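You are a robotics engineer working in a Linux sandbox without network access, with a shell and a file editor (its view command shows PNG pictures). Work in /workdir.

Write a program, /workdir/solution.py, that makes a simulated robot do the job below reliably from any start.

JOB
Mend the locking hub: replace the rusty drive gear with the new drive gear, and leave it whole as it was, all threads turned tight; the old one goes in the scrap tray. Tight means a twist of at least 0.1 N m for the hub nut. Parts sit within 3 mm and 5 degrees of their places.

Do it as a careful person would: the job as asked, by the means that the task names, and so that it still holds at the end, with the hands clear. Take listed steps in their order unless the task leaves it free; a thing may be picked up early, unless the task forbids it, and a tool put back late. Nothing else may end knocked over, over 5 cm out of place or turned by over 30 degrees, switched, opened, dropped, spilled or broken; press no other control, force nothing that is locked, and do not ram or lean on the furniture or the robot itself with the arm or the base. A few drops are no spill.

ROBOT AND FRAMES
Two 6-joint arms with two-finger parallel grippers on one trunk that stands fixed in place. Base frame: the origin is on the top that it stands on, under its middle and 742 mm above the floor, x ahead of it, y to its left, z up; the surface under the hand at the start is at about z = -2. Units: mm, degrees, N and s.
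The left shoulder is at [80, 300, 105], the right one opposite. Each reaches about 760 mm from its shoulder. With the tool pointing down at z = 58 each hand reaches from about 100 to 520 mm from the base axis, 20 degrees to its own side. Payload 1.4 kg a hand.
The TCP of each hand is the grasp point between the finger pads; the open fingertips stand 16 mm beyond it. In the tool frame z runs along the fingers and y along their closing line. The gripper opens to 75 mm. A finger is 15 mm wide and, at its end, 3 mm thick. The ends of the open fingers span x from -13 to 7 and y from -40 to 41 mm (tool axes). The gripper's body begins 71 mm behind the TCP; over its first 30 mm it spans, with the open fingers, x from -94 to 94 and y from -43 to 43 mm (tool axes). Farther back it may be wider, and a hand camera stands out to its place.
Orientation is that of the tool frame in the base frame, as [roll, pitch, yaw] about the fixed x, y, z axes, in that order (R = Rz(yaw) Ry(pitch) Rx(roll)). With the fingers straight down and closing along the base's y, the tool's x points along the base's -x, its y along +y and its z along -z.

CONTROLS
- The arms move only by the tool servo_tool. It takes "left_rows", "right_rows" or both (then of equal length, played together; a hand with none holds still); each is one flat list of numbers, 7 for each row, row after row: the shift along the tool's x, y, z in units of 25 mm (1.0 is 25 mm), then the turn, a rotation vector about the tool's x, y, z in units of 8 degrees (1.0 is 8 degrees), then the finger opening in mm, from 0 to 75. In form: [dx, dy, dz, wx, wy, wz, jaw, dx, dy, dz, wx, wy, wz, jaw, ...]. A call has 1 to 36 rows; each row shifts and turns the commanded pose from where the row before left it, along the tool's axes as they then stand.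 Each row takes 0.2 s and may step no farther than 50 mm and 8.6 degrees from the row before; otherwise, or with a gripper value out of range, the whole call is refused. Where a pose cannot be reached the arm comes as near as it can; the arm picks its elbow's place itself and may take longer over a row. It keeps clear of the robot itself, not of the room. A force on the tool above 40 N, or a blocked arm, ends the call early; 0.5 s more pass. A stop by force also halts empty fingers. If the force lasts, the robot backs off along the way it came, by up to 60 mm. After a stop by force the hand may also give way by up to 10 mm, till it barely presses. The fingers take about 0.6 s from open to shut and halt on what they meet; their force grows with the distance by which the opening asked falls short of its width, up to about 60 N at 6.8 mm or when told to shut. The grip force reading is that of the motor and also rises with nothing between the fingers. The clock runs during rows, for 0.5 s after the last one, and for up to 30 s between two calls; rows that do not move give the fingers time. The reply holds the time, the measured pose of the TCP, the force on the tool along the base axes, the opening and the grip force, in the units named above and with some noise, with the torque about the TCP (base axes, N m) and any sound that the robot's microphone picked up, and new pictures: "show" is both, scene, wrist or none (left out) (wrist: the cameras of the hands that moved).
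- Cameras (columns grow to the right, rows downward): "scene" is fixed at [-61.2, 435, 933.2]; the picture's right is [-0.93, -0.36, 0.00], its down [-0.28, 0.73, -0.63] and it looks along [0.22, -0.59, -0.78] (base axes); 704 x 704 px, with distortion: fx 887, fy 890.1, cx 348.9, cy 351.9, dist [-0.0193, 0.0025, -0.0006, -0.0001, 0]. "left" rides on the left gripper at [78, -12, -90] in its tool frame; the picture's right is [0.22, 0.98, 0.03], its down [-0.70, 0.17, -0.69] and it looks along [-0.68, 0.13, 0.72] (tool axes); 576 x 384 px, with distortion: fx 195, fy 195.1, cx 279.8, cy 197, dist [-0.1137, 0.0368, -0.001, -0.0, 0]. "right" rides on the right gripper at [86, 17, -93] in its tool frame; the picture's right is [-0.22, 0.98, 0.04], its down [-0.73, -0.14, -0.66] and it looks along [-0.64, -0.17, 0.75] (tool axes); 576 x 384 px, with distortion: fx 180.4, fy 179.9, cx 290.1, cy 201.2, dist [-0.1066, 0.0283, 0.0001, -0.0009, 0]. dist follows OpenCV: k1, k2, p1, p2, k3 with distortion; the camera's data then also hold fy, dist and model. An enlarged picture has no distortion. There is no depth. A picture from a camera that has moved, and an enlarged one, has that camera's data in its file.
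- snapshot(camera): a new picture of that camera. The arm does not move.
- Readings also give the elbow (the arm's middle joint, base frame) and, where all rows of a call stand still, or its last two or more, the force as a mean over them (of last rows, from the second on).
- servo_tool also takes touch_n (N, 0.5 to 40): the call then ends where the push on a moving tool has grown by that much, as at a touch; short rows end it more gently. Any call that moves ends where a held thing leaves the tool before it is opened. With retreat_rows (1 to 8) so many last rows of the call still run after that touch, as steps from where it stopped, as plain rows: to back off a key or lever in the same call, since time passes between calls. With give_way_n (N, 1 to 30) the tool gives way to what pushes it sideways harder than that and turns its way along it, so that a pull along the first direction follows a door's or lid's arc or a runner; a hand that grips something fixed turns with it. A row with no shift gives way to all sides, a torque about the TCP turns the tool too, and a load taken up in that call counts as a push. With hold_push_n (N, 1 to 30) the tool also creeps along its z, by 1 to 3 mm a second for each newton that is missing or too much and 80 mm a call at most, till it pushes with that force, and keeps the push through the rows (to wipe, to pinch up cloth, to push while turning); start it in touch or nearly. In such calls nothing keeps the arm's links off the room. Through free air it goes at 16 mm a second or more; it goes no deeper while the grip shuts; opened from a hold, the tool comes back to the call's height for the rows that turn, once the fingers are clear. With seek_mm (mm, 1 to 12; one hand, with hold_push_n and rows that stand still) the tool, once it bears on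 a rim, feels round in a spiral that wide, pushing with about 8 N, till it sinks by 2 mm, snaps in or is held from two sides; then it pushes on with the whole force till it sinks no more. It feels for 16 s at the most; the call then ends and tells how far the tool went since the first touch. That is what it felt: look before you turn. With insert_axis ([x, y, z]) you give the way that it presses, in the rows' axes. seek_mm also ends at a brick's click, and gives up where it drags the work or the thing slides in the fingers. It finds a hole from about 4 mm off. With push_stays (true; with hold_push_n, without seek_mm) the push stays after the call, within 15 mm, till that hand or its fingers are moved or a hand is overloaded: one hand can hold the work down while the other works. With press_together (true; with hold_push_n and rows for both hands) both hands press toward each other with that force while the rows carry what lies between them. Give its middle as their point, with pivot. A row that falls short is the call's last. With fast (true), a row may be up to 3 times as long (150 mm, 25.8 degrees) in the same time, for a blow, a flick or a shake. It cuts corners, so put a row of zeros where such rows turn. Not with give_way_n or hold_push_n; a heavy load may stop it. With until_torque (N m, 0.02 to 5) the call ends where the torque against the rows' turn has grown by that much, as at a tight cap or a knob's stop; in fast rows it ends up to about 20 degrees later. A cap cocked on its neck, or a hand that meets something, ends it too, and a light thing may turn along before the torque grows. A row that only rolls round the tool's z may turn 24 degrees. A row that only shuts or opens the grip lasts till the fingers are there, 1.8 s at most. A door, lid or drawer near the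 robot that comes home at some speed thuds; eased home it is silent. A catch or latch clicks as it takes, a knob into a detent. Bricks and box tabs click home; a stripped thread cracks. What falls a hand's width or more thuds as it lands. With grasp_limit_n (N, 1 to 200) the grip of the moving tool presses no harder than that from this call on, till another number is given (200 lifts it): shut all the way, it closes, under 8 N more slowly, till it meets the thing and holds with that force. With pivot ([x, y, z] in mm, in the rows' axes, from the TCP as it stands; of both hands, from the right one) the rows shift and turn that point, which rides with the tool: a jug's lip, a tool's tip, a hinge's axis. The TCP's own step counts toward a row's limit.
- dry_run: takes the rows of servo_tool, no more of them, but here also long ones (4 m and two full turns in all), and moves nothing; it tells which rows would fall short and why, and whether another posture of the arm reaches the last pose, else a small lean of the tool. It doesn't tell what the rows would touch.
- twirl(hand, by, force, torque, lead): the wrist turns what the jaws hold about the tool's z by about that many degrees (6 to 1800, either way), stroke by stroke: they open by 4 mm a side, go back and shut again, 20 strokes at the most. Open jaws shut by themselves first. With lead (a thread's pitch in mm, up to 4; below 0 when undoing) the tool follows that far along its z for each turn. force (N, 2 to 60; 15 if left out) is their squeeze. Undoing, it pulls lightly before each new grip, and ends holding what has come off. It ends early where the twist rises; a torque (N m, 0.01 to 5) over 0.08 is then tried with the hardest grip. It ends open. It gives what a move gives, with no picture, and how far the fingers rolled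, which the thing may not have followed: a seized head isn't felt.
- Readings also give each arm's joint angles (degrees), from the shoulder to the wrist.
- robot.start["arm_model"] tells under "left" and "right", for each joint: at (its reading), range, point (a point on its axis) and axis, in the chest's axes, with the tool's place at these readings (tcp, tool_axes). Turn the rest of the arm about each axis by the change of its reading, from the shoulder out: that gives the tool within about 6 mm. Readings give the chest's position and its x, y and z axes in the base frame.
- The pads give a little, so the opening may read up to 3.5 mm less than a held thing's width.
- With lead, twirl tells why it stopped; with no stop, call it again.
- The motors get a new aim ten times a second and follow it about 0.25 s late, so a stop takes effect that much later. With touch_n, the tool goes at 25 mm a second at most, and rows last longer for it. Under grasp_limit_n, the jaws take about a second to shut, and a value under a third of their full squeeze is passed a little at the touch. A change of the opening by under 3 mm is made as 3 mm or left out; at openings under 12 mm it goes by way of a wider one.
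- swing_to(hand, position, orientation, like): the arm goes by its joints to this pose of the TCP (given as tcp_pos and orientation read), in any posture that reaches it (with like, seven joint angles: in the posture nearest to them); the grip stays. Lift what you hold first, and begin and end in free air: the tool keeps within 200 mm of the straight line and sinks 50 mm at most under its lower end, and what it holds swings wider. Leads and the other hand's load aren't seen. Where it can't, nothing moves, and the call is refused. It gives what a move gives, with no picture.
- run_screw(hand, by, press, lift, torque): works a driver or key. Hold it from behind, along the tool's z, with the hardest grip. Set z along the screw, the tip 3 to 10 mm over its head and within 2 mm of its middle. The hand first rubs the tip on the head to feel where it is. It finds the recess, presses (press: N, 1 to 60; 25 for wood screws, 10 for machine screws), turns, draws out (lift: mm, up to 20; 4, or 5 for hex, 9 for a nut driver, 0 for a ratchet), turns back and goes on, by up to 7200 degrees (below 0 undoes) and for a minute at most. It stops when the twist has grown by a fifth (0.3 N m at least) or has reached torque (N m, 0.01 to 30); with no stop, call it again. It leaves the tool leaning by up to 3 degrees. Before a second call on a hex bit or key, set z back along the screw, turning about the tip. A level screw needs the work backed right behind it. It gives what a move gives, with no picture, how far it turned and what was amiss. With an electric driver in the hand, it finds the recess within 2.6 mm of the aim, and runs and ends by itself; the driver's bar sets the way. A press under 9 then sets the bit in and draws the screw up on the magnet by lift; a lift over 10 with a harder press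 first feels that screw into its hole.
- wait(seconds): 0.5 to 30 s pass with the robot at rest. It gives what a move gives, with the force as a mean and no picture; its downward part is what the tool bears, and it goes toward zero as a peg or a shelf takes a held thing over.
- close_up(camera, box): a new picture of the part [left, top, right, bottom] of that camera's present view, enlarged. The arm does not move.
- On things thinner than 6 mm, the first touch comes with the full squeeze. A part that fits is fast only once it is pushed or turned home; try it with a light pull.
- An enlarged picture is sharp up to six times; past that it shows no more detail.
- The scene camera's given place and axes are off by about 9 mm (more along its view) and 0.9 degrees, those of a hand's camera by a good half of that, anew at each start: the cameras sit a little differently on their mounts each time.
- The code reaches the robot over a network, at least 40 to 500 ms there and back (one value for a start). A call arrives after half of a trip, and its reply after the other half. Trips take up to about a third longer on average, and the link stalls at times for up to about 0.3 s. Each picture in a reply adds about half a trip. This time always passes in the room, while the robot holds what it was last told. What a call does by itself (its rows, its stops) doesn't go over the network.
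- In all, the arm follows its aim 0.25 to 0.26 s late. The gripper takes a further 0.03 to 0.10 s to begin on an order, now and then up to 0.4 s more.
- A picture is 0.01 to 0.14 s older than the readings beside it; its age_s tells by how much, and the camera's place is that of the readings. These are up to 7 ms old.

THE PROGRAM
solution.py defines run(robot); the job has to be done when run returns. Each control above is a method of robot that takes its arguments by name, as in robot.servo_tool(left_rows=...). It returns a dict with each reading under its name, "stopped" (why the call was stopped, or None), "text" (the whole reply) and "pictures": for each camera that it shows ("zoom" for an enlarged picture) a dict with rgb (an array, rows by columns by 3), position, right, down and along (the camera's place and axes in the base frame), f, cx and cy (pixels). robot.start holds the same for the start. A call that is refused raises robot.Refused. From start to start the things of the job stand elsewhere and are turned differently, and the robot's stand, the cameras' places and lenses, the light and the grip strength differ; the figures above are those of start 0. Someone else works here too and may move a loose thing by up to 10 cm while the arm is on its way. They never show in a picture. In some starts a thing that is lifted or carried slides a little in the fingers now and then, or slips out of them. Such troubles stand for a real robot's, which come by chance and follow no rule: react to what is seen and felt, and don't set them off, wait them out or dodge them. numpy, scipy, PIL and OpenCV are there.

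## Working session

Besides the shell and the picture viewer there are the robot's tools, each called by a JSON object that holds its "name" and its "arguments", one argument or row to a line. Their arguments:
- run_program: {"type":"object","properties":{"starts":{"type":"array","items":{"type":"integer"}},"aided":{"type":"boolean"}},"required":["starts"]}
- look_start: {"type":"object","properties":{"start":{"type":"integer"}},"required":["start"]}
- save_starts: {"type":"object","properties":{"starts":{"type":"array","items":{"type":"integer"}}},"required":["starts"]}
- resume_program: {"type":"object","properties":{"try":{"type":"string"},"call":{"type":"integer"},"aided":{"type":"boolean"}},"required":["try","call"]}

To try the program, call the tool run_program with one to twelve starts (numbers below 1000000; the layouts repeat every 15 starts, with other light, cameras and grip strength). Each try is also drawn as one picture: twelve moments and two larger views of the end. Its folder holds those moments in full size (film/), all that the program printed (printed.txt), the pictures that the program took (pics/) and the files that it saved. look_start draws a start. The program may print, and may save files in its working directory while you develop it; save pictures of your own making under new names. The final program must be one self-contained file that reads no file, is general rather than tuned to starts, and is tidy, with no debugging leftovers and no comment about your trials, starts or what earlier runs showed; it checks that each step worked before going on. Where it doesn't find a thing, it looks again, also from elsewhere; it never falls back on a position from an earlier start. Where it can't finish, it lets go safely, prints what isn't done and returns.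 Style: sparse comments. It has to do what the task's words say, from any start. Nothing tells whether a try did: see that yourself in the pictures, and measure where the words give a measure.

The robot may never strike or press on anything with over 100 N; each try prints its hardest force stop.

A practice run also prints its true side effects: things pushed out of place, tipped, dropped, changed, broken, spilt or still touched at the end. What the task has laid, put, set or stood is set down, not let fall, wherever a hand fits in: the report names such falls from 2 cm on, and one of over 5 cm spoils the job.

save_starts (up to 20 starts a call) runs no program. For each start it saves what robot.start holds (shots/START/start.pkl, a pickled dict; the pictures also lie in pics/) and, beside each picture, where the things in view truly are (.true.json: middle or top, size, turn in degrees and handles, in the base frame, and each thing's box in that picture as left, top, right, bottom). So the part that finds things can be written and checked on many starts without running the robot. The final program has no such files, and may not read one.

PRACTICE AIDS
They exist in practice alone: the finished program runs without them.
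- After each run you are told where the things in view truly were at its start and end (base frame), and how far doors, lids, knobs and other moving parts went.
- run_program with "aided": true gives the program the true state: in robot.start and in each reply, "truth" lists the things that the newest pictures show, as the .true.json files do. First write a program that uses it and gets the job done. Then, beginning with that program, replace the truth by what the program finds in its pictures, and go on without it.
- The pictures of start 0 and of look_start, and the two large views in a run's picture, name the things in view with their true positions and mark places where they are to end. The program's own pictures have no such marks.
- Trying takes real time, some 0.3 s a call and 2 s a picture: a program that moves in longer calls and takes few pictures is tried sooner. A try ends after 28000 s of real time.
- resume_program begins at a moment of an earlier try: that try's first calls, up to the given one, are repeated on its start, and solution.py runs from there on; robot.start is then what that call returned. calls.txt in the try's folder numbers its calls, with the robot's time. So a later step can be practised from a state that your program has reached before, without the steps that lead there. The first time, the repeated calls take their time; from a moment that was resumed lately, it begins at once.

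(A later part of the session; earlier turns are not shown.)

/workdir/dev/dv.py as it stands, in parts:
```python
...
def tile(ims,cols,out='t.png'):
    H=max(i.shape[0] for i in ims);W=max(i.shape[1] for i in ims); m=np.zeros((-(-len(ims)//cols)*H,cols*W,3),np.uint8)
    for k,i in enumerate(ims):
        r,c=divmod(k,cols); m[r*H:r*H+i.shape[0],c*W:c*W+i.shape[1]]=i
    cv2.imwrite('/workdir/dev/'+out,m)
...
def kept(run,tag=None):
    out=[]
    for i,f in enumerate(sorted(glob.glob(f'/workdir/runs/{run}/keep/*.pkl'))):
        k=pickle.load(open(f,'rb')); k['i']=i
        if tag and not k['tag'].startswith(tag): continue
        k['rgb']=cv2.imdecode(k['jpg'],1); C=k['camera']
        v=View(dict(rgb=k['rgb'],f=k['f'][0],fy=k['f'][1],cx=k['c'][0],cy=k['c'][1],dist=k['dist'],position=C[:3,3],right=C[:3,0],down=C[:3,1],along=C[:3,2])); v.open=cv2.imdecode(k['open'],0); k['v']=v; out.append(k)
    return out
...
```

{"name": "run_program", "arguments": {
  "starts": [0,1,2,3,8,10,14,20],
  "aided": true
}}

```text
start 0: the program ran to its end; ended at 96 s after 55 calls; force stops 0; side effects: none; picture: runs/014_start0/film.png
truly, at the start (base frame, mm): new drive gear middle [131.0, -8.0, 8.0], turned -134.0 degrees; hub cap middle [184.0, -167.0, 83.0], turned -95.0 degrees; hub nut middle [211.0, -169.0, 106.0], turned -41.0 degrees; hub nut middle [161.0, -134.0, 105.0], turned -137.0 degrees; hub nut middle [156.0, -195.0, 105.0], turned -49.0 degrees; scrap top [239.0, -418.0, 2.0], turned -100.0 degrees; brake cleaner can middle [576.0, 336.0, 91.0], turned -70.0 degrees; leaflet middle [492.0, -107.0, 128.0], turned -90.0 degrees; scrap tray middle [239.0, -418.0, 13.0], turned -100.0 degrees; washer rest middle [306.0, -22.0, 10.0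], turned -119.0 degrees; oxygen sensor box middle [787.0, 283.0, 27.0], turned 107.0 degrees
truly, at the end (base frame, mm): new drive gear middle [131.0, -8.0, 8.0], turned -134.0 degrees; hub cap middle [184.0, -167.0, 83.0], turned -95.0 degrees; hub nut middle [211.0, -169.0, 106.0], turned -41.0 degrees; hub nut middle [161.0, -134.0, 105.0], turned -137.0 degrees; hub nut middle [156.0, -195.0, 105.0], turned -49.0 degrees; washer rest middle [306.0, -22.0, 10.0], turned -119.0 degrees; leaflet middle [492.0, -107.0, 128.0], turned -90.0 degrees; brake cleaner can cap middle [576.0, 336.0, 179.0], turned -70.0 degrees; brake cleaner can middle [576.0, 336.0, 91.0], turned -70.0 degrees

start 1: the program ran to its end; ended at 90 s after 55 calls; force stops 0; side effects: none; picture: runs/014_start1/film.png
truly, at the start (base frame, mm): new drive gear middle [203.0, -135.0, 6.0], turned 111.0 degrees; hub cap middle [134.0, 50.0, 86.0], turned 82.0 degrees; hub nut middle [105.0, 54.0, 109.0], turned 142.0 degrees; hub nut middle [156.0, 14.0, 107.0], turned 82.0 degrees; hub nut middle [165.0, 78.0, 108.0], turned -47.0 degrees; scrap top [250.0, 434.0, -1.0], turned 105.0 degrees; scrap tray middle [250.0, 434.0, 9.0], turned 105.0 degrees; washer rest middle [9.0, -175.0, 8.0], turned 32.0 degrees
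truly, at the end (base frame, mm): new drive gear middle [203.0, -135.0, 6.0], turned 111.0 degrees; hub cap middle [134.0, 50.0, 86.0], turned 82.0 degrees; hub nut middle [105.0, 54.0, 109.0], turned 142.0 degrees; hub nut middle [156.0, 14.0, 107.0], turned 82.0 degrees; hub nut middle [165.0, 78.0, 108.0], turned -47.0 degrees; scrap top [250.0, 434.0, -1.0], turned 105.0 degrees; scrap tray middle [250.0, 434.0, 9.0], turned 105.0 degrees; washer rest middle [9.0, -175.0, 8.0], turned 32.0 degrees; wheel studs box middle [-120.0, 617.0, 21.0], turned 120.0 degrees; leaflet middle [-168.0, 43.0, 123.0], turned 88.0 degrees

start 2: the program ran to its end; ended at 48 s after 25 calls; force stops 0; side effects: none; picture: runs/014_start2/film.png
truly, at the start (base frame, mm): new drive gear middle [160.0, 332.0, 6.0], turned -132.0 degrees; hub cap middle [207.0, 119.0, 87.0], turned -94.0 degrees; hub nut middle [237.0, 117.0, 111.0], turned 12.0 degrees; hub nut middle [182.0, 154.0, 110.0], turned 168.0 degrees; hub nut middle [177.0, 88.0, 110.0], turned 126.0 degrees; scrap top [167.0, -122.0, -1.0], turned -132.0 degrees; washer rest middle [323.0, 320.0, 8.0], turned -101.0 degrees; leaflet middle [479.0, 114.0, 138.0], turned -94.0 degrees; wheel studs box middle [575.0, -390.0, 21.0], turned -93.0 degrees; scrap tray middle [167.0, -122.0, 9.0], turned -132.0 degrees; headlamp bulb box middle [757.0, -342.0, 46.0], turned 135.0 degrees
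truly, at the end (base frame, mm): new drive gear middle [160.0, 332.0, 6.0], turned -132.0 degrees; hub cap middle [207.0, 119.0, 87.0], turned -94.0 degrees; hub nut middle [237.0, 117.0, 111.0], turned 12.0 degrees; hub nut middle [182.0, 154.0, 110.0], turned 168.0 degrees; hub nut middle [177.0, 88.0, 110.0], turned 126.0 degrees; scrap top [167.0, -122.0, -1.0], turned -132.0 degrees; washer rest middle [323.0, 320.0, 8.0], turned -101.0 degrees
^^^^^^^^^^^^^^^^^^^^^^^^^^^^^
  File "solution.py", line 974, in scene_zoom
    keep(tag,None,View(robot.close_up(camera='scene',box=[int(x) for x in (*(u-h),*(u+h))])['pictures']['zoom']))
                       ~~~~~~~~~~~~~~^^^^^^^^^^^^^^^^^^^^^^^^^^^^^^^^^^^^^^^^^^^^^^^^^^^^^^
  File "solution.py", line 942, in call
    o = getattr(s.r, name)(**k); s.n += 1
           ~~~~~~~~~~~~^^
Refused: 737 is not a number from 0 to 704

start 3: the program ran to its end; ended at 71 s after 45 calls; force stops 0; side effects: none; picture: runs/014_start3/film.png
truly, at the start (base frame, mm): new drive gear middle [-31.0, 105.0, 8.0], turned -101.0 degrees; hub cap middle [173.0, -36.0, 92.0], turned -80.0 degrees; hub nut middle [204.0, -31.0, 117.0], turned 115.0 degrees; hub nut middle [139.0, -7.0, 117.0], turned 3.0 degrees; hub nut middle [151.0, -75.0, 116.0], turned 11.0 degrees; scrap top [267.0, -374.0, 0.0], turned -35.0 degrees; scrap tray middle [267.0, -374.0, 10.0], turned -35.0 degrees; washer rest middle [237.0, 207.0, 10.0], turned -111.0 degrees; brake cleaner can middle [455.0, 524.0, 95.0], turned -26.0 degrees; brake cleaner can cap middle [455.0, 524.0, 188.0], turned -26.0 degrees; leaflet middle [471.0, 7.0, 127.0], turned -76.0 degrees; wheel studs box middle [656.0, -433.0, 21.0], turned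 -66.0 degrees
truly, at the end (base frame, mm): new drive gear middle [-31.0, 105.0, 8.0], turned -101.0 degrees; hub cap middle [173.0, -36.0, 92.0], turned -80.0 degrees; hub nut middle [204.0, -31.0, 117.0], turned 115.0 degrees; hub nut middle [139.0, -7.0, 117.0], turned 3.0 degrees; hub nut middle [151.0, -75.0, 116.0], turned 11.0 degrees; scrap top [267.0, -374.0, 0.0], turned -35.0 degrees; scrap tray middle [267.0, -374.0, 10.0], turned -35.0 degrees; brake cleaner can cap middle [455.0, 524.0, 188.0], turned -26.0 degrees; brake cleaner can middle [455.0, 524.0, 95.0], turned -26.0 degrees; washer rest middle [237.0, 207.0, 10.0], turned -111.0 degrees; wheel studs box middle [656.0, -433.0, 21.0], turned -66.0 degrees; leaflet middle [471.0, 7.0, 127.0], turned -76.0 degrees

start 8: the program ran to its end; ended at 46 s after 25 calls; force stops 0; side effects: none; picture: runs/014_start8/film.png
truly, at the start (base frame, mm): new drive gear middle [-17.0, 118.0, 1.0], turned -81.0 degrees; hub cap middle [192.0, -42.0, 74.0], turned -78.0 degrees; hub nut middle [218.0, -36.0, 96.0], turned -144.0 degrees; hub nut middle [161.0, -18.0, 96.0], turned -6.0 degrees; hub nut middle [173.0, -76.0, 97.0], turned -97.0 degrees; scrap top [194.0, -428.0, -5.0], turned -91.0 degrees; washer rest middle [275.0, 204.0, 3.0], turned 148.0 degrees; brake cleaner can middle [476.0, 548.0, 93.0], turned -84.0 degrees; scrap tray middle [194.0, -428.0, 5.0], turned -91.0 degrees; brake cleaner can cap middle [476.0, 548.0, 189.0], turned -84.0 degrees; leaflet middle [490.0, 26.0, 124.0], turned -92.0 degrees; wheel studs box middle [676.0, -455.0, 18.0], turned -55.0 degrees; oxygen sensor box middle [678.0, 566.0, 19.0], turned 87.0 degrees
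truly, at the end (base frame, mm): new drive gear middle [-17.0, 118.0, 1.0], turned -81.0 degrees; hub cap middle [192.0, -42.0, 74.0], turned -78.0 degrees; hub nut middle [218.0, -36.0, 96.0], turned -144.0 degrees; hub nut middle [161.0, -18.0, 96.0], turned -6.0 degrees; hub nut middle [173.0, -76.0, 97.0], turned -97.0 degrees; scrap top [194.0, -428.0, -5.0], turned -91.0 degrees; scrap tray middle [194.0, -428.0, 5.0], turned -91.0 degrees; brake cleaner can cap middle [476.0, 548.0, 189.0], turned -84.0 degrees; brake cleaner can middle [476.0, 548.0, 93.0], turned -84.0 degrees; washer rest middle [275.0, 204.0, 3.0], turned 148.0 degrees
^^^^^^^^^^^^^^^^^^^^^^^^^^^^^
  File "solution.py", line 974, in scene_zoom
    keep(tag,None,View(robot.close_up(camera='scene',box=[int(x) for x in (*(u-h),*(u+h))])['pictures']['zoom']))
                       ~~~~~~~~~~~~~~^^^^^^^^^^^^^^^^^^^^^^^^^^^^^^^^^^^^^^^^^^^^^^^^^^^^^^
  File "solution.py", line 942, in call
    o = getattr(s.r, name)(**k); s.n += 1
           ~~~~~~~~~~~~^^
Refused: 708 is not a number from 0 to 704

start 10: the program ran to its end; ended at 90 s after 55 calls; force stops 0; side effects: none; picture: runs/014_start10/film.png
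truly, at the start (base frame, mm): new drive gear middle [232.0, -7.0, 5.0], turned 75.0 degrees; hub cap middle [101.0, 89.0, 85.0], turned 79.0 degrees; hub nut middle [73.0, 95.0, 109.0], turned -130.0 degrees; hub nut middle [122.0, 52.0, 107.0], turned 79.0 degrees; hub nut middle [135.0, 116.0, 110.0], turned 21.0 degrees; scrap top [247.0, 348.0, -2.0], turned 79.0 degrees; scrap tray middle [247.0, 348.0, 9.0], turned 79.0 degrees
truly, at the end (base frame, mm): new drive gear middle [232.0, -7.0, 5.0], turned 75.0 degrees; hub cap middle [101.0, 89.0, 85.0], turned 79.0 degrees; hub nut middle [73.0, 95.0, 109.0], turned -130.0 degrees; hub nut middle [122.0, 52.0, 107.0], turned 79.0 degrees; hub nut middle [135.0, 116.0, 110.0], turned 21.0 degrees; scrap top [247.0, 348.0, -2.0], turned 79.0 degrees; washer rest middle [-72.0, -98.0, 7.0], turned 127.0 degrees; scrap tray middle [247.0, 348.0, 9.0], turned 79.0 degrees; leaflet middle [-154.0, 171.0, 120.0], turned 89.0 degrees

start 14: the program ran to its end; ended at 109 s after 55 calls; force stops 0; side effects: none; picture: runs/014_start14/film.png
truly, at the start (base frame, mm): new drive gear middle [157.0, 144.0, 4.0], turned -131.0 degrees; hub cap middle [163.0, -86.0, 82.0], turned -104.0 degrees; hub nut middle [190.0, -93.0, 104.0], turned -159.0 degrees; hub nut middle [145.0, -49.0, 105.0], turned 10.0 degrees; hub nut middle [129.0, -110.0, 105.0], turned 101.0 degrees; scrap top [129.0, -507.0, -2.0], turned -83.0 degrees; scrap tray middle [129.0, -507.0, 8.0], turned -83.0 degrees; washer rest middle [351.0, 109.0, 6.0], turned 106.0 degrees; wheel studs box middle [370.0, -658.0, 17.0], turned -68.0 degrees; brake cleaner can middle [669.0, 315.0, 87.0], turned -140.0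 degrees; leaflet middle [417.0, -189.0, 131.0], turned -108.0 degrees; headlamp bulb box middle [630.0, -635.0, 46.0], turned 53.0 degrees
truly, at the end (base frame, mm): new drive gear middle [157.0, 144.0, 4.0], turned -131.0 degrees; hub cap middle [163.0, -86.0, 82.0], turned -104.0 degrees; hub nut middle [190.0, -93.0, 104.0], turned -159.0 degrees; hub nut middle [145.0, -49.0, 105.0], turned 10.0 degrees; hub nut middle [129.0, -110.0, 105.0], turned 101.0 degrees; scrap top [129.0, -507.0, -2.0], turned -83.0 degrees; scrap tray middle [129.0, -507.0, 8.0], turned -83.0 degrees; washer rest middle [351.0, 109.0, 6.0], turned 106.0 degrees; wheel studs box middle [370.0, -658.0, 17.0], turned -68.0 degrees; leaflet middle [417.0, -189.0, 131.0], turned -108.0 degrees

start 20: the program ran to its end; ended at 87 s after 55 calls; force stops 0; side effects: none; picture: runs/014_start20/film.png
truly, at the start (base frame, mm): new drive gear middle [146.0, 47.0, 0.0], turned -63.0 degrees; hub cap middle [183.0, -156.0, 76.0], turned -88.0 degrees; hub nut middle [211.0, -155.0, 98.0], turned -167.0 degrees; hub nut middle [156.0, -126.0, 99.0], turned 77.0 degrees; hub nut middle [158.0, -188.0, 97.0], turned -88.0 degrees; scrap top [288.0, -534.0, -6.0], turned -51.0 degrees; brake cleaner can middle [563.0, 375.0, 96.0], turned -51.0 degrees; brake cleaner can cap middle [563.0, 375.0, 195.0], turned -51.0 degrees; leaflet middle [478.0, -140.0, 130.0], turned -91.0 degrees; scrap tray middle [288.0, -534.0, 5.0], turned -51.0 degrees; washer rest middle [280.0, 38.0, 2.0], turned -117.0 degrees; oxygen sensor box middle [742.0, 426.0, 19.0], turned 100.0 degrees
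truly, at the end (base frame, mm): new drive gear middle [146.0, 47.0, 0.0], turned -63.0 degrees; hub cap middle [183.0, -156.0, 76.0], turned -88.0 degrees; hub nut middle [211.0, -155.0, 98.0], turned -167.0 degrees; hub nut middle [156.0, -126.0, 99.0], turned 77.0 degrees; hub nut middle [158.0, -188.0, 97.0], turned -88.0 degrees; scrap top [288.0, -534.0, -6.0], turned -51.0 degrees; washer rest middle [280.0, 38.0, 2.0], turned -117.0 degrees; leaflet middle [478.0, -140.0, 130.0], turned -91.0 degrees; brake cleaner can cap middle [563.0, 375.0, 195.0], turned -51.0 degrees; brake cleaner can middle [563.0, 375.0, 96.0], turned -51.0 degrees
```

```bash
cd /workdir; ls -l --time-style=full-iso runs/014*/state0.pkl runs/014*/log.txt | cut -c30-; grep -E '!!|reach|clear|Error' runs/014*/log.txt | cut -c1-420; cd dev; python3 -c "
from dv import *
ims=[]
for st in (0,1,2,3,8,10,14,20):
    K=kept(f'014_start{st}','gear'); ims+=[cv2.resize(k['rgb'][...,::-1],None,fx=.7,fy=.7,interpolation=cv2.INTER_AREA) for k in K[1::3]]
tile(ims,4)"
```

```text
217 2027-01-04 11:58:32.431000858 +0000 runs/014_start0/log.txt
292 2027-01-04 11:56:54.900591985 +0000 runs/014_start0/state0.pkl
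191 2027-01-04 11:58:48.943836865 +0000 runs/014_start1/log.txt
292 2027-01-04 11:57:13.646997535 +0000 runs/014_start1/state0.pkl
190 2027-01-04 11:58:38.879583366 +0000 runs/014_start10/log.txt
292 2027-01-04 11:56:59.369356721 +0000 runs/014_start10/state0.pkl
184 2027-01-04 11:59:12.355830760 +0000 runs/014_start14/log.txt
292 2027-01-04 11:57:28.286998152 +0000 runs/014_start14/state0.pkl
206 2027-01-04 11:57:53.642999222 +0000 runs/014_start2/log.txt
292 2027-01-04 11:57:00.474996979 +0000 runs/014_start2/state0.pkl
218 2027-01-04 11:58:46.143093592 +0000 runs/014_start20/log.txt
292 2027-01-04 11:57:09.206997348 +0000 runs/014_start20/state0.pkl
839 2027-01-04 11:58:45.035001389 +0000 runs/014_start3/log.txt
292 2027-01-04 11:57:17.746997708 +0000 runs/014_start3/state0.pkl
204 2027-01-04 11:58:15.269520389 +0000 runs/014_start8/log.txt
292 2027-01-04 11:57:22.706997917 +0000 runs/014_start8/state0.pkl
runs/014_start3/log.txt:there is no clear way for the hand
runs/014_start3/log.txt:there is no clear way for the hand
runs/014_start3/log.txt:there is no clear way for the hand
runs/014_start3/log.txt:there is no clear way for the hand
runs/014_start3/log.txt:there is no clear way for the hand
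```

View /workdir/dev/t.png

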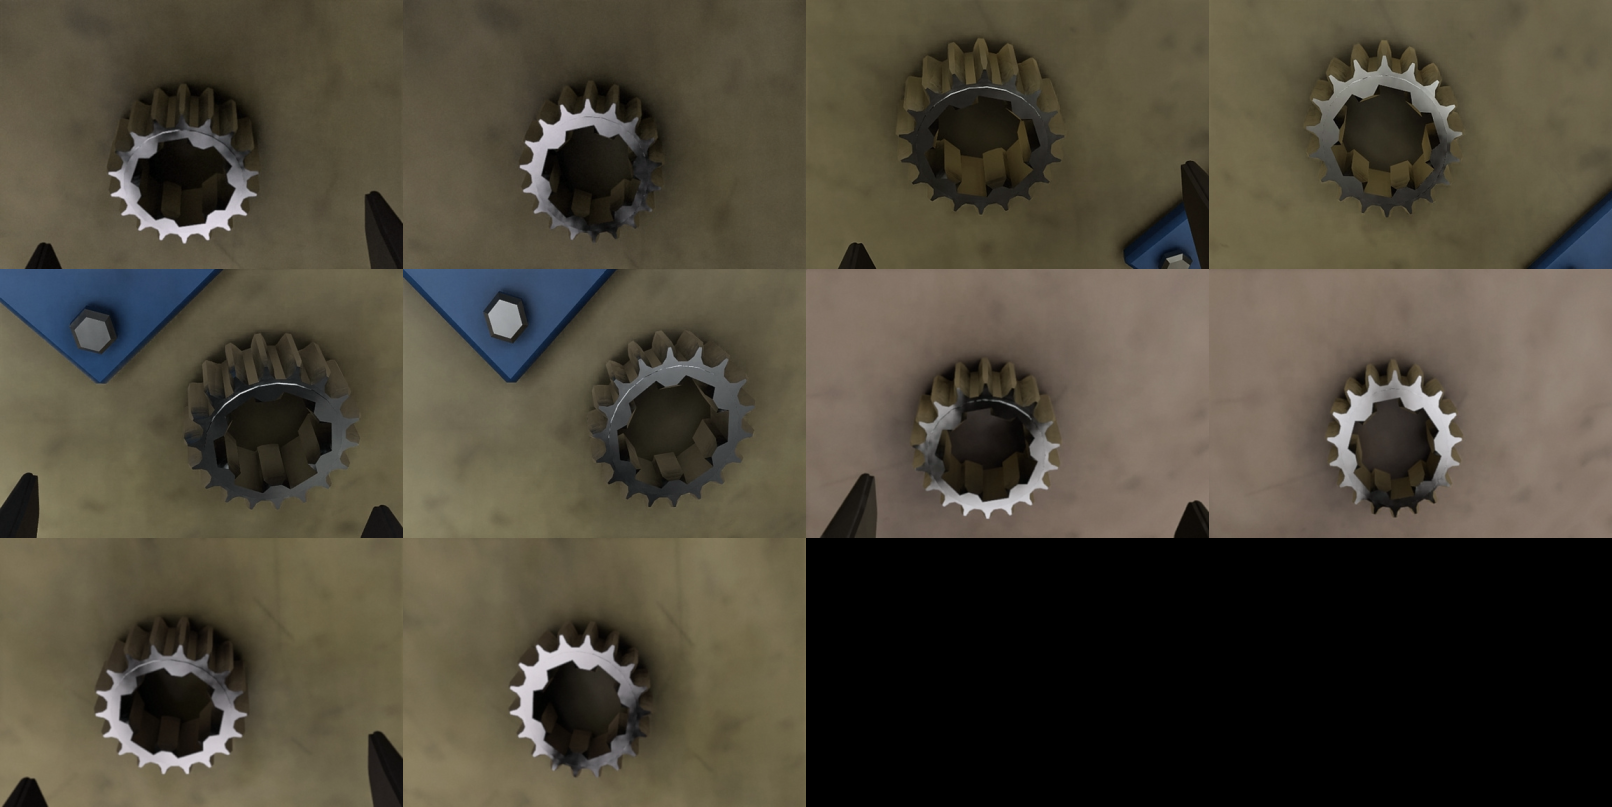

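```bash
cd /workdir/dev && ls -la . src && cat src/a_vision.py
```

```text
.:
total 8852
drwxr-xr-x 3 agent agent    4096 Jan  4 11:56 .
drwxr-xr-x 7 agent agent    4096 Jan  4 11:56 ..
-rw-r--r-- 1 agent agent    1656 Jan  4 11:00 base0.py
-rw-r--r-- 1 agent agent    2950 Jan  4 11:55 devlog.py
-rw-r--r-- 1 agent agent    1512 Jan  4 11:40 devrun.py
-rw-r--r-- 1 agent agent    4685 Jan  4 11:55 dv.py
-rw-r--r-- 1 agent agent    2607 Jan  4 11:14 exp1.py
-rw-r--r-- 1 agent agent     866 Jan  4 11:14 exp1b.py
-rw-r--r-- 1 agent agent     888 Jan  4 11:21 exp2.py
-rw-r--r-- 1 agent agent    1212 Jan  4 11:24 exp3.py
-rw-r--r-- 1 agent agent     892 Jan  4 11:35 exp4.py
-rw-r--r-- 1 agent agent    2585 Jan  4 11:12 fing.pkl
-rw-r--r-- 1 agent agent    1643 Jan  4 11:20 fitcap.py
-rw-r--r-- 1 agent agent    1875 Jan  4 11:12 fitfing.py
-rw-r--r-- 1 agent agent    5719 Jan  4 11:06 fithub.py
-rw-r--r-- 1 agent agent    2137 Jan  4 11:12 fithub2.py
-rw-r--r-- 1 agent agent    1493 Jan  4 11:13 fitkin.py
-rw-r--r-- 1 agent agent    1833 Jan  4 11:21 fitnut.py
-rw-r--r-- 1 agent agent    1639 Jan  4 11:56 fitspring.py
-rw-r--r-- 1 agent agent  211436 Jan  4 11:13 hub2.pkl
-rw-r--r-- 1 agent agent  308657 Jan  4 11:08 hubfit.pkl
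-rw-r--r-- 1 agent agent    2108 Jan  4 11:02 kin.py
-rw-r--r-- 1 agent agent 3075310 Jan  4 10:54 m0.png
-rw-r--r-- 1 agent agent 3099250 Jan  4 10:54 m1.png
-rw-r--r-- 1 agent agent    1609 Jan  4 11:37 maps.py
-rwxr-xr-x 1 agent agent     211 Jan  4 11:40 mk
-rw-r--r-- 1 agent agent    1038 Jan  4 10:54 mont.py
-rw-r--r-- 1 agent agent     540 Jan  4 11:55 sk.py
drwxr-xr-x 2 agent agent    4096 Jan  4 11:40 src
-rw-r--r-- 1 agent agent 1113222 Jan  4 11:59 t.png
-rw-r--r-- 1 agent agent    1139 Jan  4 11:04 t1.py
-rw-r--r-- 1 agent agent 1092237 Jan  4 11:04 t2.png
-rw-r--r-- 1 agent agent     674 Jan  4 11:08 t2.py
-rw-r--r-- 1 agent agent    1138 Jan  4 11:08 t3.py
-rw-r--r-- 1 agent agent     365 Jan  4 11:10 t4.py
-rw-r--r-- 1 agent agent     347 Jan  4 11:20 t5.py
-rw-r--r-- 1 agent agent     731 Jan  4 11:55 t6.py
-rw-r--r-- 1 agent agent     643 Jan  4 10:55 tile.py
-rw-r--r-- 1 agent agent    5177 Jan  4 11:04 vis.py
-rw-r--r-- 1 agent agent    1288 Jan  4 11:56 x_look.py
-rw-r--r-- 1 agent agent     505 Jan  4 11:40 x_open.py

src:
total 64
drwxr-xr-x 2 agent agent  4096 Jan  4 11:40 .
drwxr-xr-x 3 agent agent  4096 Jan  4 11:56 ..
-rw-r--r-- 1 agent agent 12395 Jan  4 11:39 a_vision.py
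-rw-r--r-- 1 agent agent  5442 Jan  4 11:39 b_models.py
-rw-r--r-- 1 agent agent  9461 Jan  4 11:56 c_arm.py
-rw-r--r-- 1 agent agent  5528 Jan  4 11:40 d_bench.py
-rw-r--r-- 1 agent agent 10339 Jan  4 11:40 e_job.py
"""Mends the locking hub: swaps the rusty drive gear for the new one and closes the hub again.

The arms read their own pose only roughly, so all fine work is steered by edge models of the
hub, its parts and the fingers, which are fitted to enlarged pictures of the hand cameras.
Lengths are in mm and angles in degrees; poses are 4x4 matrices.
"""
import cv2
import numpy as np
from numpy.linalg import inv, norm
from scipy.optimize import least_squares
from scipy.spatial.transform import Rotation

RNG = np.random.default_rng(0)


# ---------------------------------------------------------------- geometry

def frame(p=(0, 0, 0), w=(0, 0, 0)):
    T = np.eye(4)
    T[:3, :3] = cv2.Rodrigues(np.radians(np.asarray(w, float)))[0]
    T[:3, 3] = p
    return T


def step(x):
    return frame(x[:3], x[3:6])


def gap(A, B):
    """Shift and turn that lead from pose A to pose B, in A's axes."""
    D = inv(A) @ B
    return np.r_[D[:3, 3], Rotation.from_matrix(D[:3, :3]).as_rotvec(degrees=True)]


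def apply(T, P):
    return np.asarray(P, float) @ T[:3, :3].T + T[:3, 3]


def carried(poses, balls):
    """Balls (x, y, z, r) as they ride with each of a stack of poses."""
    middles = balls[:, :3] @ poses[:, :3, :3].swapaxes(1, 2) + poses[:, None, :3, 3]
    return np.concatenate([middles, 0 * middles[..., :1] + balls[:, 3:]], -1)


def raised(T, dz):
    return frame((0, 0, dz)) @ T


def spin(angle):
    return frame(w=(0, 0, angle))


def polar(r, angle):
    return r * np.array([np.cos(np.radians(angle)), np.sin(np.radians(angle))])


def bearing(v):
    return np.degrees(np.arctan2(v[1], v[0]))


def wrap(angle, period=360):
    return (angle + period / 2) % period - period / 2


def tilt(T):
    return np.degrees(np.arccos(np.clip(T[2, 2], -1, 1)))


# ---------------------------------------------------------------- pictures

ANY, BLUE, RED, GOLD, DARK, BRIGHT = range(6)


def tones(rgb):
    r, g, b = np.moveaxis(rgb, -1, 0)
    light = np.log(r + g + b + 40) / 3
    return np.stack([0 * r, (.7 * b + .3 * g - r) / (b + r + 20), (r - g) / (r + g + 20),
                     (.6 * g + .4 * r - b) / (.6 * g + .4 * r + b + 20), -light, light], -1)


class View:
    def __init__(self, pic):
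        self.rgb = np.ascontiguousarray(pic["rgb"])
        self.img = cv2.GaussianBlur(self.rgb.astype(np.float32), (0, 0), 0.7)
        self.size = np.array(self.rgb.shape[1::-1])
        self.f = np.array([pic["f"], pic.get("fy", pic["f"])])
        self.c = np.array([pic["cx"], pic["cy"]])
        self.dist = np.array(pic.get("dist", np.zeros(5)), float)
        self.told = frame(pic["position"])
        axes = np.array([pic["right"], pic["down"], pic["along"]]).T
        self.told[:3, :3] = Rotation.from_matrix(axes).as_matrix()
        self.pose = self.told
        self.open = np.ones(self.rgb.shape[:2], np.uint8)

    def project(self, P):
        z = np.maximum(P[..., 2], 1e-3)
        x, y = P[..., 0] / z, P[..., 1] / z
        k1, k2, p1, p2 = self.dist[:4]
        r2 = np.minimum(x * x + y * y, 9)
        g = 1 + k1 * r2 + k2 * r2 * r2 + 2 * p1 * np.clip(y, -3, 3) + 2 * p2 * np.clip(x, -3, 3)
        return np.stack([x * g + p2 * r2, y * g + p1 * r2], -1) * self.f + self.c

    def pixels(self, points):
        return self.project(apply(inv(self.pose), points))

    def ground(self, uv, z):
        """Where the rays through these pixels meet the level z."""
        want = (np.asarray(uv, float) - self.c) / self.f
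        P = np.concatenate([want, np.ones(want.shape[:-1] + (1,))], -1)
        for _ in range(12):
            r2 = (P[..., :2] ** 2).sum(-1, keepdims=True)
            slope = np.maximum(1 + 3 * self.dist[0] * r2 + 5 * self.dist[1] * r2 * r2, .8)
            P[..., :2] += (want - (self.project(P) - self.c) / self.f) / slope
        rays, eye = P @ self.pose[:3, :3].T, self.pose[:3, 3]
        return eye + rays * (z - eye[2]) / np.minimum(rays[..., 2:], -1e-3)

    def box(self, P):
        """The part of the picture that holds these points (camera frame), or None."""
        uv = self.project(P[P[:, 2] > 10])
        if not len(uv):
            return None
        low, high = np.clip([uv.min(0) - 6, uv.max(0) + 6], 0, self.size)
        return [int(x) for x in (*low, *high)] if min(high - low) >= 16 else None

    def sample(self, uv, img=None):
        m = np.clip(uv, -1e4, 1e4).astype(np.float32)
        return cv2.remap(self.img if img is None else img, m[..., 0], m[..., 1],
                         cv2.INTER_LINEAR, borderMode=cv2.BORDER_REPLICATE)

    def shows(self, uv):
        inside = ((uv > 3) & (uv < self.size - 4)).all(-1)
        at = np.clip(uv, 0, self.size - 1).round().astype(int)
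        return inside & (self.open[at[..., 1], at[..., 0]] > 0)

    def cover(self, P, margin=4):
        """Marks the hull of these points (camera frame) as hiding what lies behind it."""
        hull = cv2.convexHull(np.clip(self.project(P), -8000, 8000).astype(np.int32))
        cv2.fillConvexPoly(self.open, hull, 0)
        cv2.polylines(self.open, [hull], True, 0, 2 * margin)

    def normals(self, T, E):
        P = apply(T, E[:, :3])
        uv = self.project(P)
        t = self.project(P + .05 * E[:, 3:6] @ T[:3, :3].T) - uv
        t /= norm(t, axis=1, keepdims=True) + 1e-12
        return uv, np.c_[t[:, 1], -t[:, 0]]

    def edges(self, uv, n, tone, reach):
        """For each half pixel of each search line: the nearest edge's offset and its worth."""
        o = np.arange(-reach - 2.5, reach + 2.6, .5)
        line = uv[:, None] + o[None, :, None] * n[:, None]
        t = np.c_[-n[:, 1], n[:, 0]][:, None]
        c = sum(self.sample(line + k * t) for k in (-1.3, 0, 1.3)) / 3
        g = norm(c[:, 6:-2] - c[:, 2:-6], axis=2)
        before, here, after = g[:, :-2], g[:, 1:-1], g[:, 2:]
        contrast = here / np.sqrt(c[:, 5:-5].mean(2) + 30)
        worth = contrast ** 2 / (contrast ** 2 + 1.5)
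        hue = np.take_along_axis(tones(c), tone[:, None, None], 2)[..., 0]
        agrees = np.clip((hue[:, 10:] - hue[:, :-10]) / .1, 0, 1)
        worth *= np.where(tone[:, None] == ANY, 1, agrees) * ((here >= before) & (here > after))
        worth *= self.shows(line[:, 5:-5]) & (worth > .2)
        place = o[5:-5] + np.clip(.25 * (before - after) / np.minimum(before - 2 * here + after, -1e-6), -.5, .5)
        k = np.arange(worth.shape[1])
        low = np.maximum.accumulate(np.where(worth > 0, k, -9999), 1)
        high = np.minimum.accumulate(np.where(worth > 0, k, 9999)[:, ::-1], 1)[:, ::-1]
        near = np.clip(np.where(k - low < high - k, low, high), 0, k[-1])
        return np.take_along_axis(place, near, 1), np.take_along_axis(worth, near, 1)


class Fit:
    """A fitted pose, the share of the model's edges that were found, and its information matrix."""

    def __init__(self, pose, share=0., info=np.zeros((6, 6)), count=0):
        self.pose, self.share, self.info, self.count = pose, share, info, count


def search_lines(shots, T, spread):
    lines = []
    for view, model in shots:
        M = inv(view.pose) @ T
        E = model(inv(M)[:3, 3])
        uv, n = view.normals(M, E)
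        seen = view.shows(uv)
        if seen.any():
            E, uv, n = E[seen], uv[seen], n[seen]
            J = np.stack([((view.project(apply(M @ step(d), E[:, :3])) - uv) * n).sum(1)
                          for d in 1e-3 * np.eye(6)], 1) * 1e3
            lines.append((view, E, uv, n, J))
    if sum(len(line[1]) for line in lines) < 12:
        return None
    J = np.vstack([line[4] for line in lines])
    reach = int(np.clip(3 * np.percentile(norm(J @ spread, axis=1), 90), 5, 70))
    found = [view.edges(uv, n, E[:, 7].astype(int), reach) for view, E, uv, n, _ in lines]
    place, worth = (np.vstack(x) for x in zip(*found))
    return J, place, worth, np.concatenate([line[1][:, 6] for line in lines]), reach


def align(shots, guess, doubt, tries=60):
    """Fits an object's pose to shots (view, edge model).

    doubt is how far the guess may be off along and about each of the object's axes. Many starting
    poses each settle on the edges nearest to them, and the one that explains most edges wins.
    """
    doubt = np.asarray(doubt, float)
    T = guess
    for width, count in ((1, tries), (.4, tries // 2), (.15, tries // 3), (0, 1)):
        lines = search_lines(shots, T, np.diag(doubt * width))
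        if lines is None:
            return Fit(guess)
        J, place, worth, weight, reach = lines
        rows, JJ = np.arange(len(J)), (J[:, :, None] * J[:, None]).reshape(len(J), 36)
        home = gap(T, guess)
        scale = width * np.linspace(0, 1.3, max(count, 1))[:, None]
        X = RNG.normal(size=(len(scale), 6)) * doubt * scale
        blur = np.maximum(1, width * np.median(norm(J * doubt, axis=1)) * RNG.uniform(.1, .8, scale.shape))
        for cooled in np.r_[np.linspace(0, 1, 8), 1, 1]:
            sigma = blur ** (1 - cooled) * .8 ** cooled
            at = X @ J.T
            k = np.clip(np.round(2 * (at + reach)).astype(int), 0, 4 * reach)
            target, value = place[rows, k], worth[rows, k] * weight
            w = value / (1 + ((target - at) / sigma) ** 2) ** 2 / sigma ** 2
            info = (w @ JJ).reshape(-1, 6, 6)
            X = np.linalg.solve(info + np.diag(doubt ** -2), ((w * target) @ J + home / doubt ** 2)[..., None])[..., 0]
        support = (value * np.exp(-.5 * ((target - X @ J.T) / .8) ** 2)).sum(1)
        best = np.argmax(support - .5 * (((X - home) / doubt) ** 2).sum(1))
        T = T @ step(X[best])
    return Fit(T, support[best] / weight.sum(), info[best], len(J))


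# ---------------------------------------------------------------- edge models
# An edge sample is a point, its tangent, a weight and the tone on its inner (left) side.

def stroke(points, n):
    """n samples on each leg of a polyline."""
    V = np.asarray(points, float)
    legs = np.diff(V, axis=0)
    P = V[:-1, None] + legs[:, None] * ((np.arange(n) + .5) / n)[:, None]
    return np.c_[P.reshape(-1, 3), np.repeat(legs / norm(legs, axis=1, keepdims=True), n, 0)]


def ring(r, z, n, c=(0, 0)):
    a = (np.arange(n) + .5) * 2 * np.pi / n
    return np.c_[c[0] + r * np.cos(a), c[1] + r * np.sin(a), 0 * a + z, -np.sin(a), np.cos(a), 0 * a]


def polygon(r, z, sides, n, c=(0, 0), phase=0):
    """A regular polygon whose sides lie r from its middle."""
    x, y = polar(r / np.cos(np.pi / sides), phase + (np.arange(sides + 1) - .5) * 360 / sides)
    return stroke(np.c_[c[0] + x, c[1] + y, 0 * x + z], n)


def oblong(a, b, z, n):
    return stroke([[a, -b, z], [a, b, z], [-a, b, z], [-a, -b, z], [a, -b, z]], n)


def outline(loop, profile, eye):
    """Level parts of the silhouette of a convex stack of loops, given from the bottom up as (r, z)."""
    E = [loop(r, z) for r, z in profile]
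    out = np.c_[E[0][:, 4], -E[0][:, 3]]
    faces = [np.full(len(out), eye[2] < profile[0][1])]
    for i, e in enumerate(E):
        dr, dz = np.subtract(profile[i + 1], profile[i]) if i + 1 < len(E) else (-1, 0)
        d = eye - e[:, :3]
        faces.append((d[:, :2] * out).sum(1) * dz - d[:, 2] * dr > 0)
    return np.vstack([e[faces[i] != faces[i + 1]] for i, e in enumerate(E)])


def flanks(r, z0, z1, n, eye, c=(0, 0)):
    """The two upright silhouette lines of a cylinder."""
    d = eye[:2] - c
    half = np.degrees(np.arccos(min(r / (norm(d) + 1e-9), 1)))
    a, b = c + polar(r, bearing(d) + half), c + polar(r, bearing(d) - half)
    return np.vstack([stroke([[*a, z0], [*a, z1]], n), stroke([[*b, z1], [*b, z0]], n)])


def mark(E, tone=ANY, weight=1.):
    return np.c_[E, np.full(len(E), weight), np.full(len(E), tone)]


def unhidden(parts, eye, posts):
    """Drops the samples that lie behind upright cylinders (x, y, r, z0, z1)."""
    E = np.vstack(parts)
    d = eye - E[:, :3]
    dz = np.where(abs(d[:, 2]) < 1e-6, 1e-6, d[:, 2])
    keep = np.ones(len(E), bool)
    for x, y, r, z0, z1 in posts:
        ta, tb = (z0 - E[:, 2]) / dz, (z1 - E[:, 2]) / dz
        t0, t1 = np.maximum(np.minimum(ta, tb), 0), np.minimum(np.maximum(ta, tb), 1)
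        q = E[:, :2] - (x, y)
        t = np.clip(-(q * d[:, :2]).sum(1) / ((d[:, :2] ** 2).sum(1) + 1e-9), t0, t1)
        keep &= (t1 <= t0) | (norm(q + t[:, None] * d[:, :2], axis=1) >= r)
    return E[keep]


def scaled(model, s, **options):
    return lambda eye: model(eye / s, **options) * [s, s, s, 1, 1, 1, 1, 1]
```

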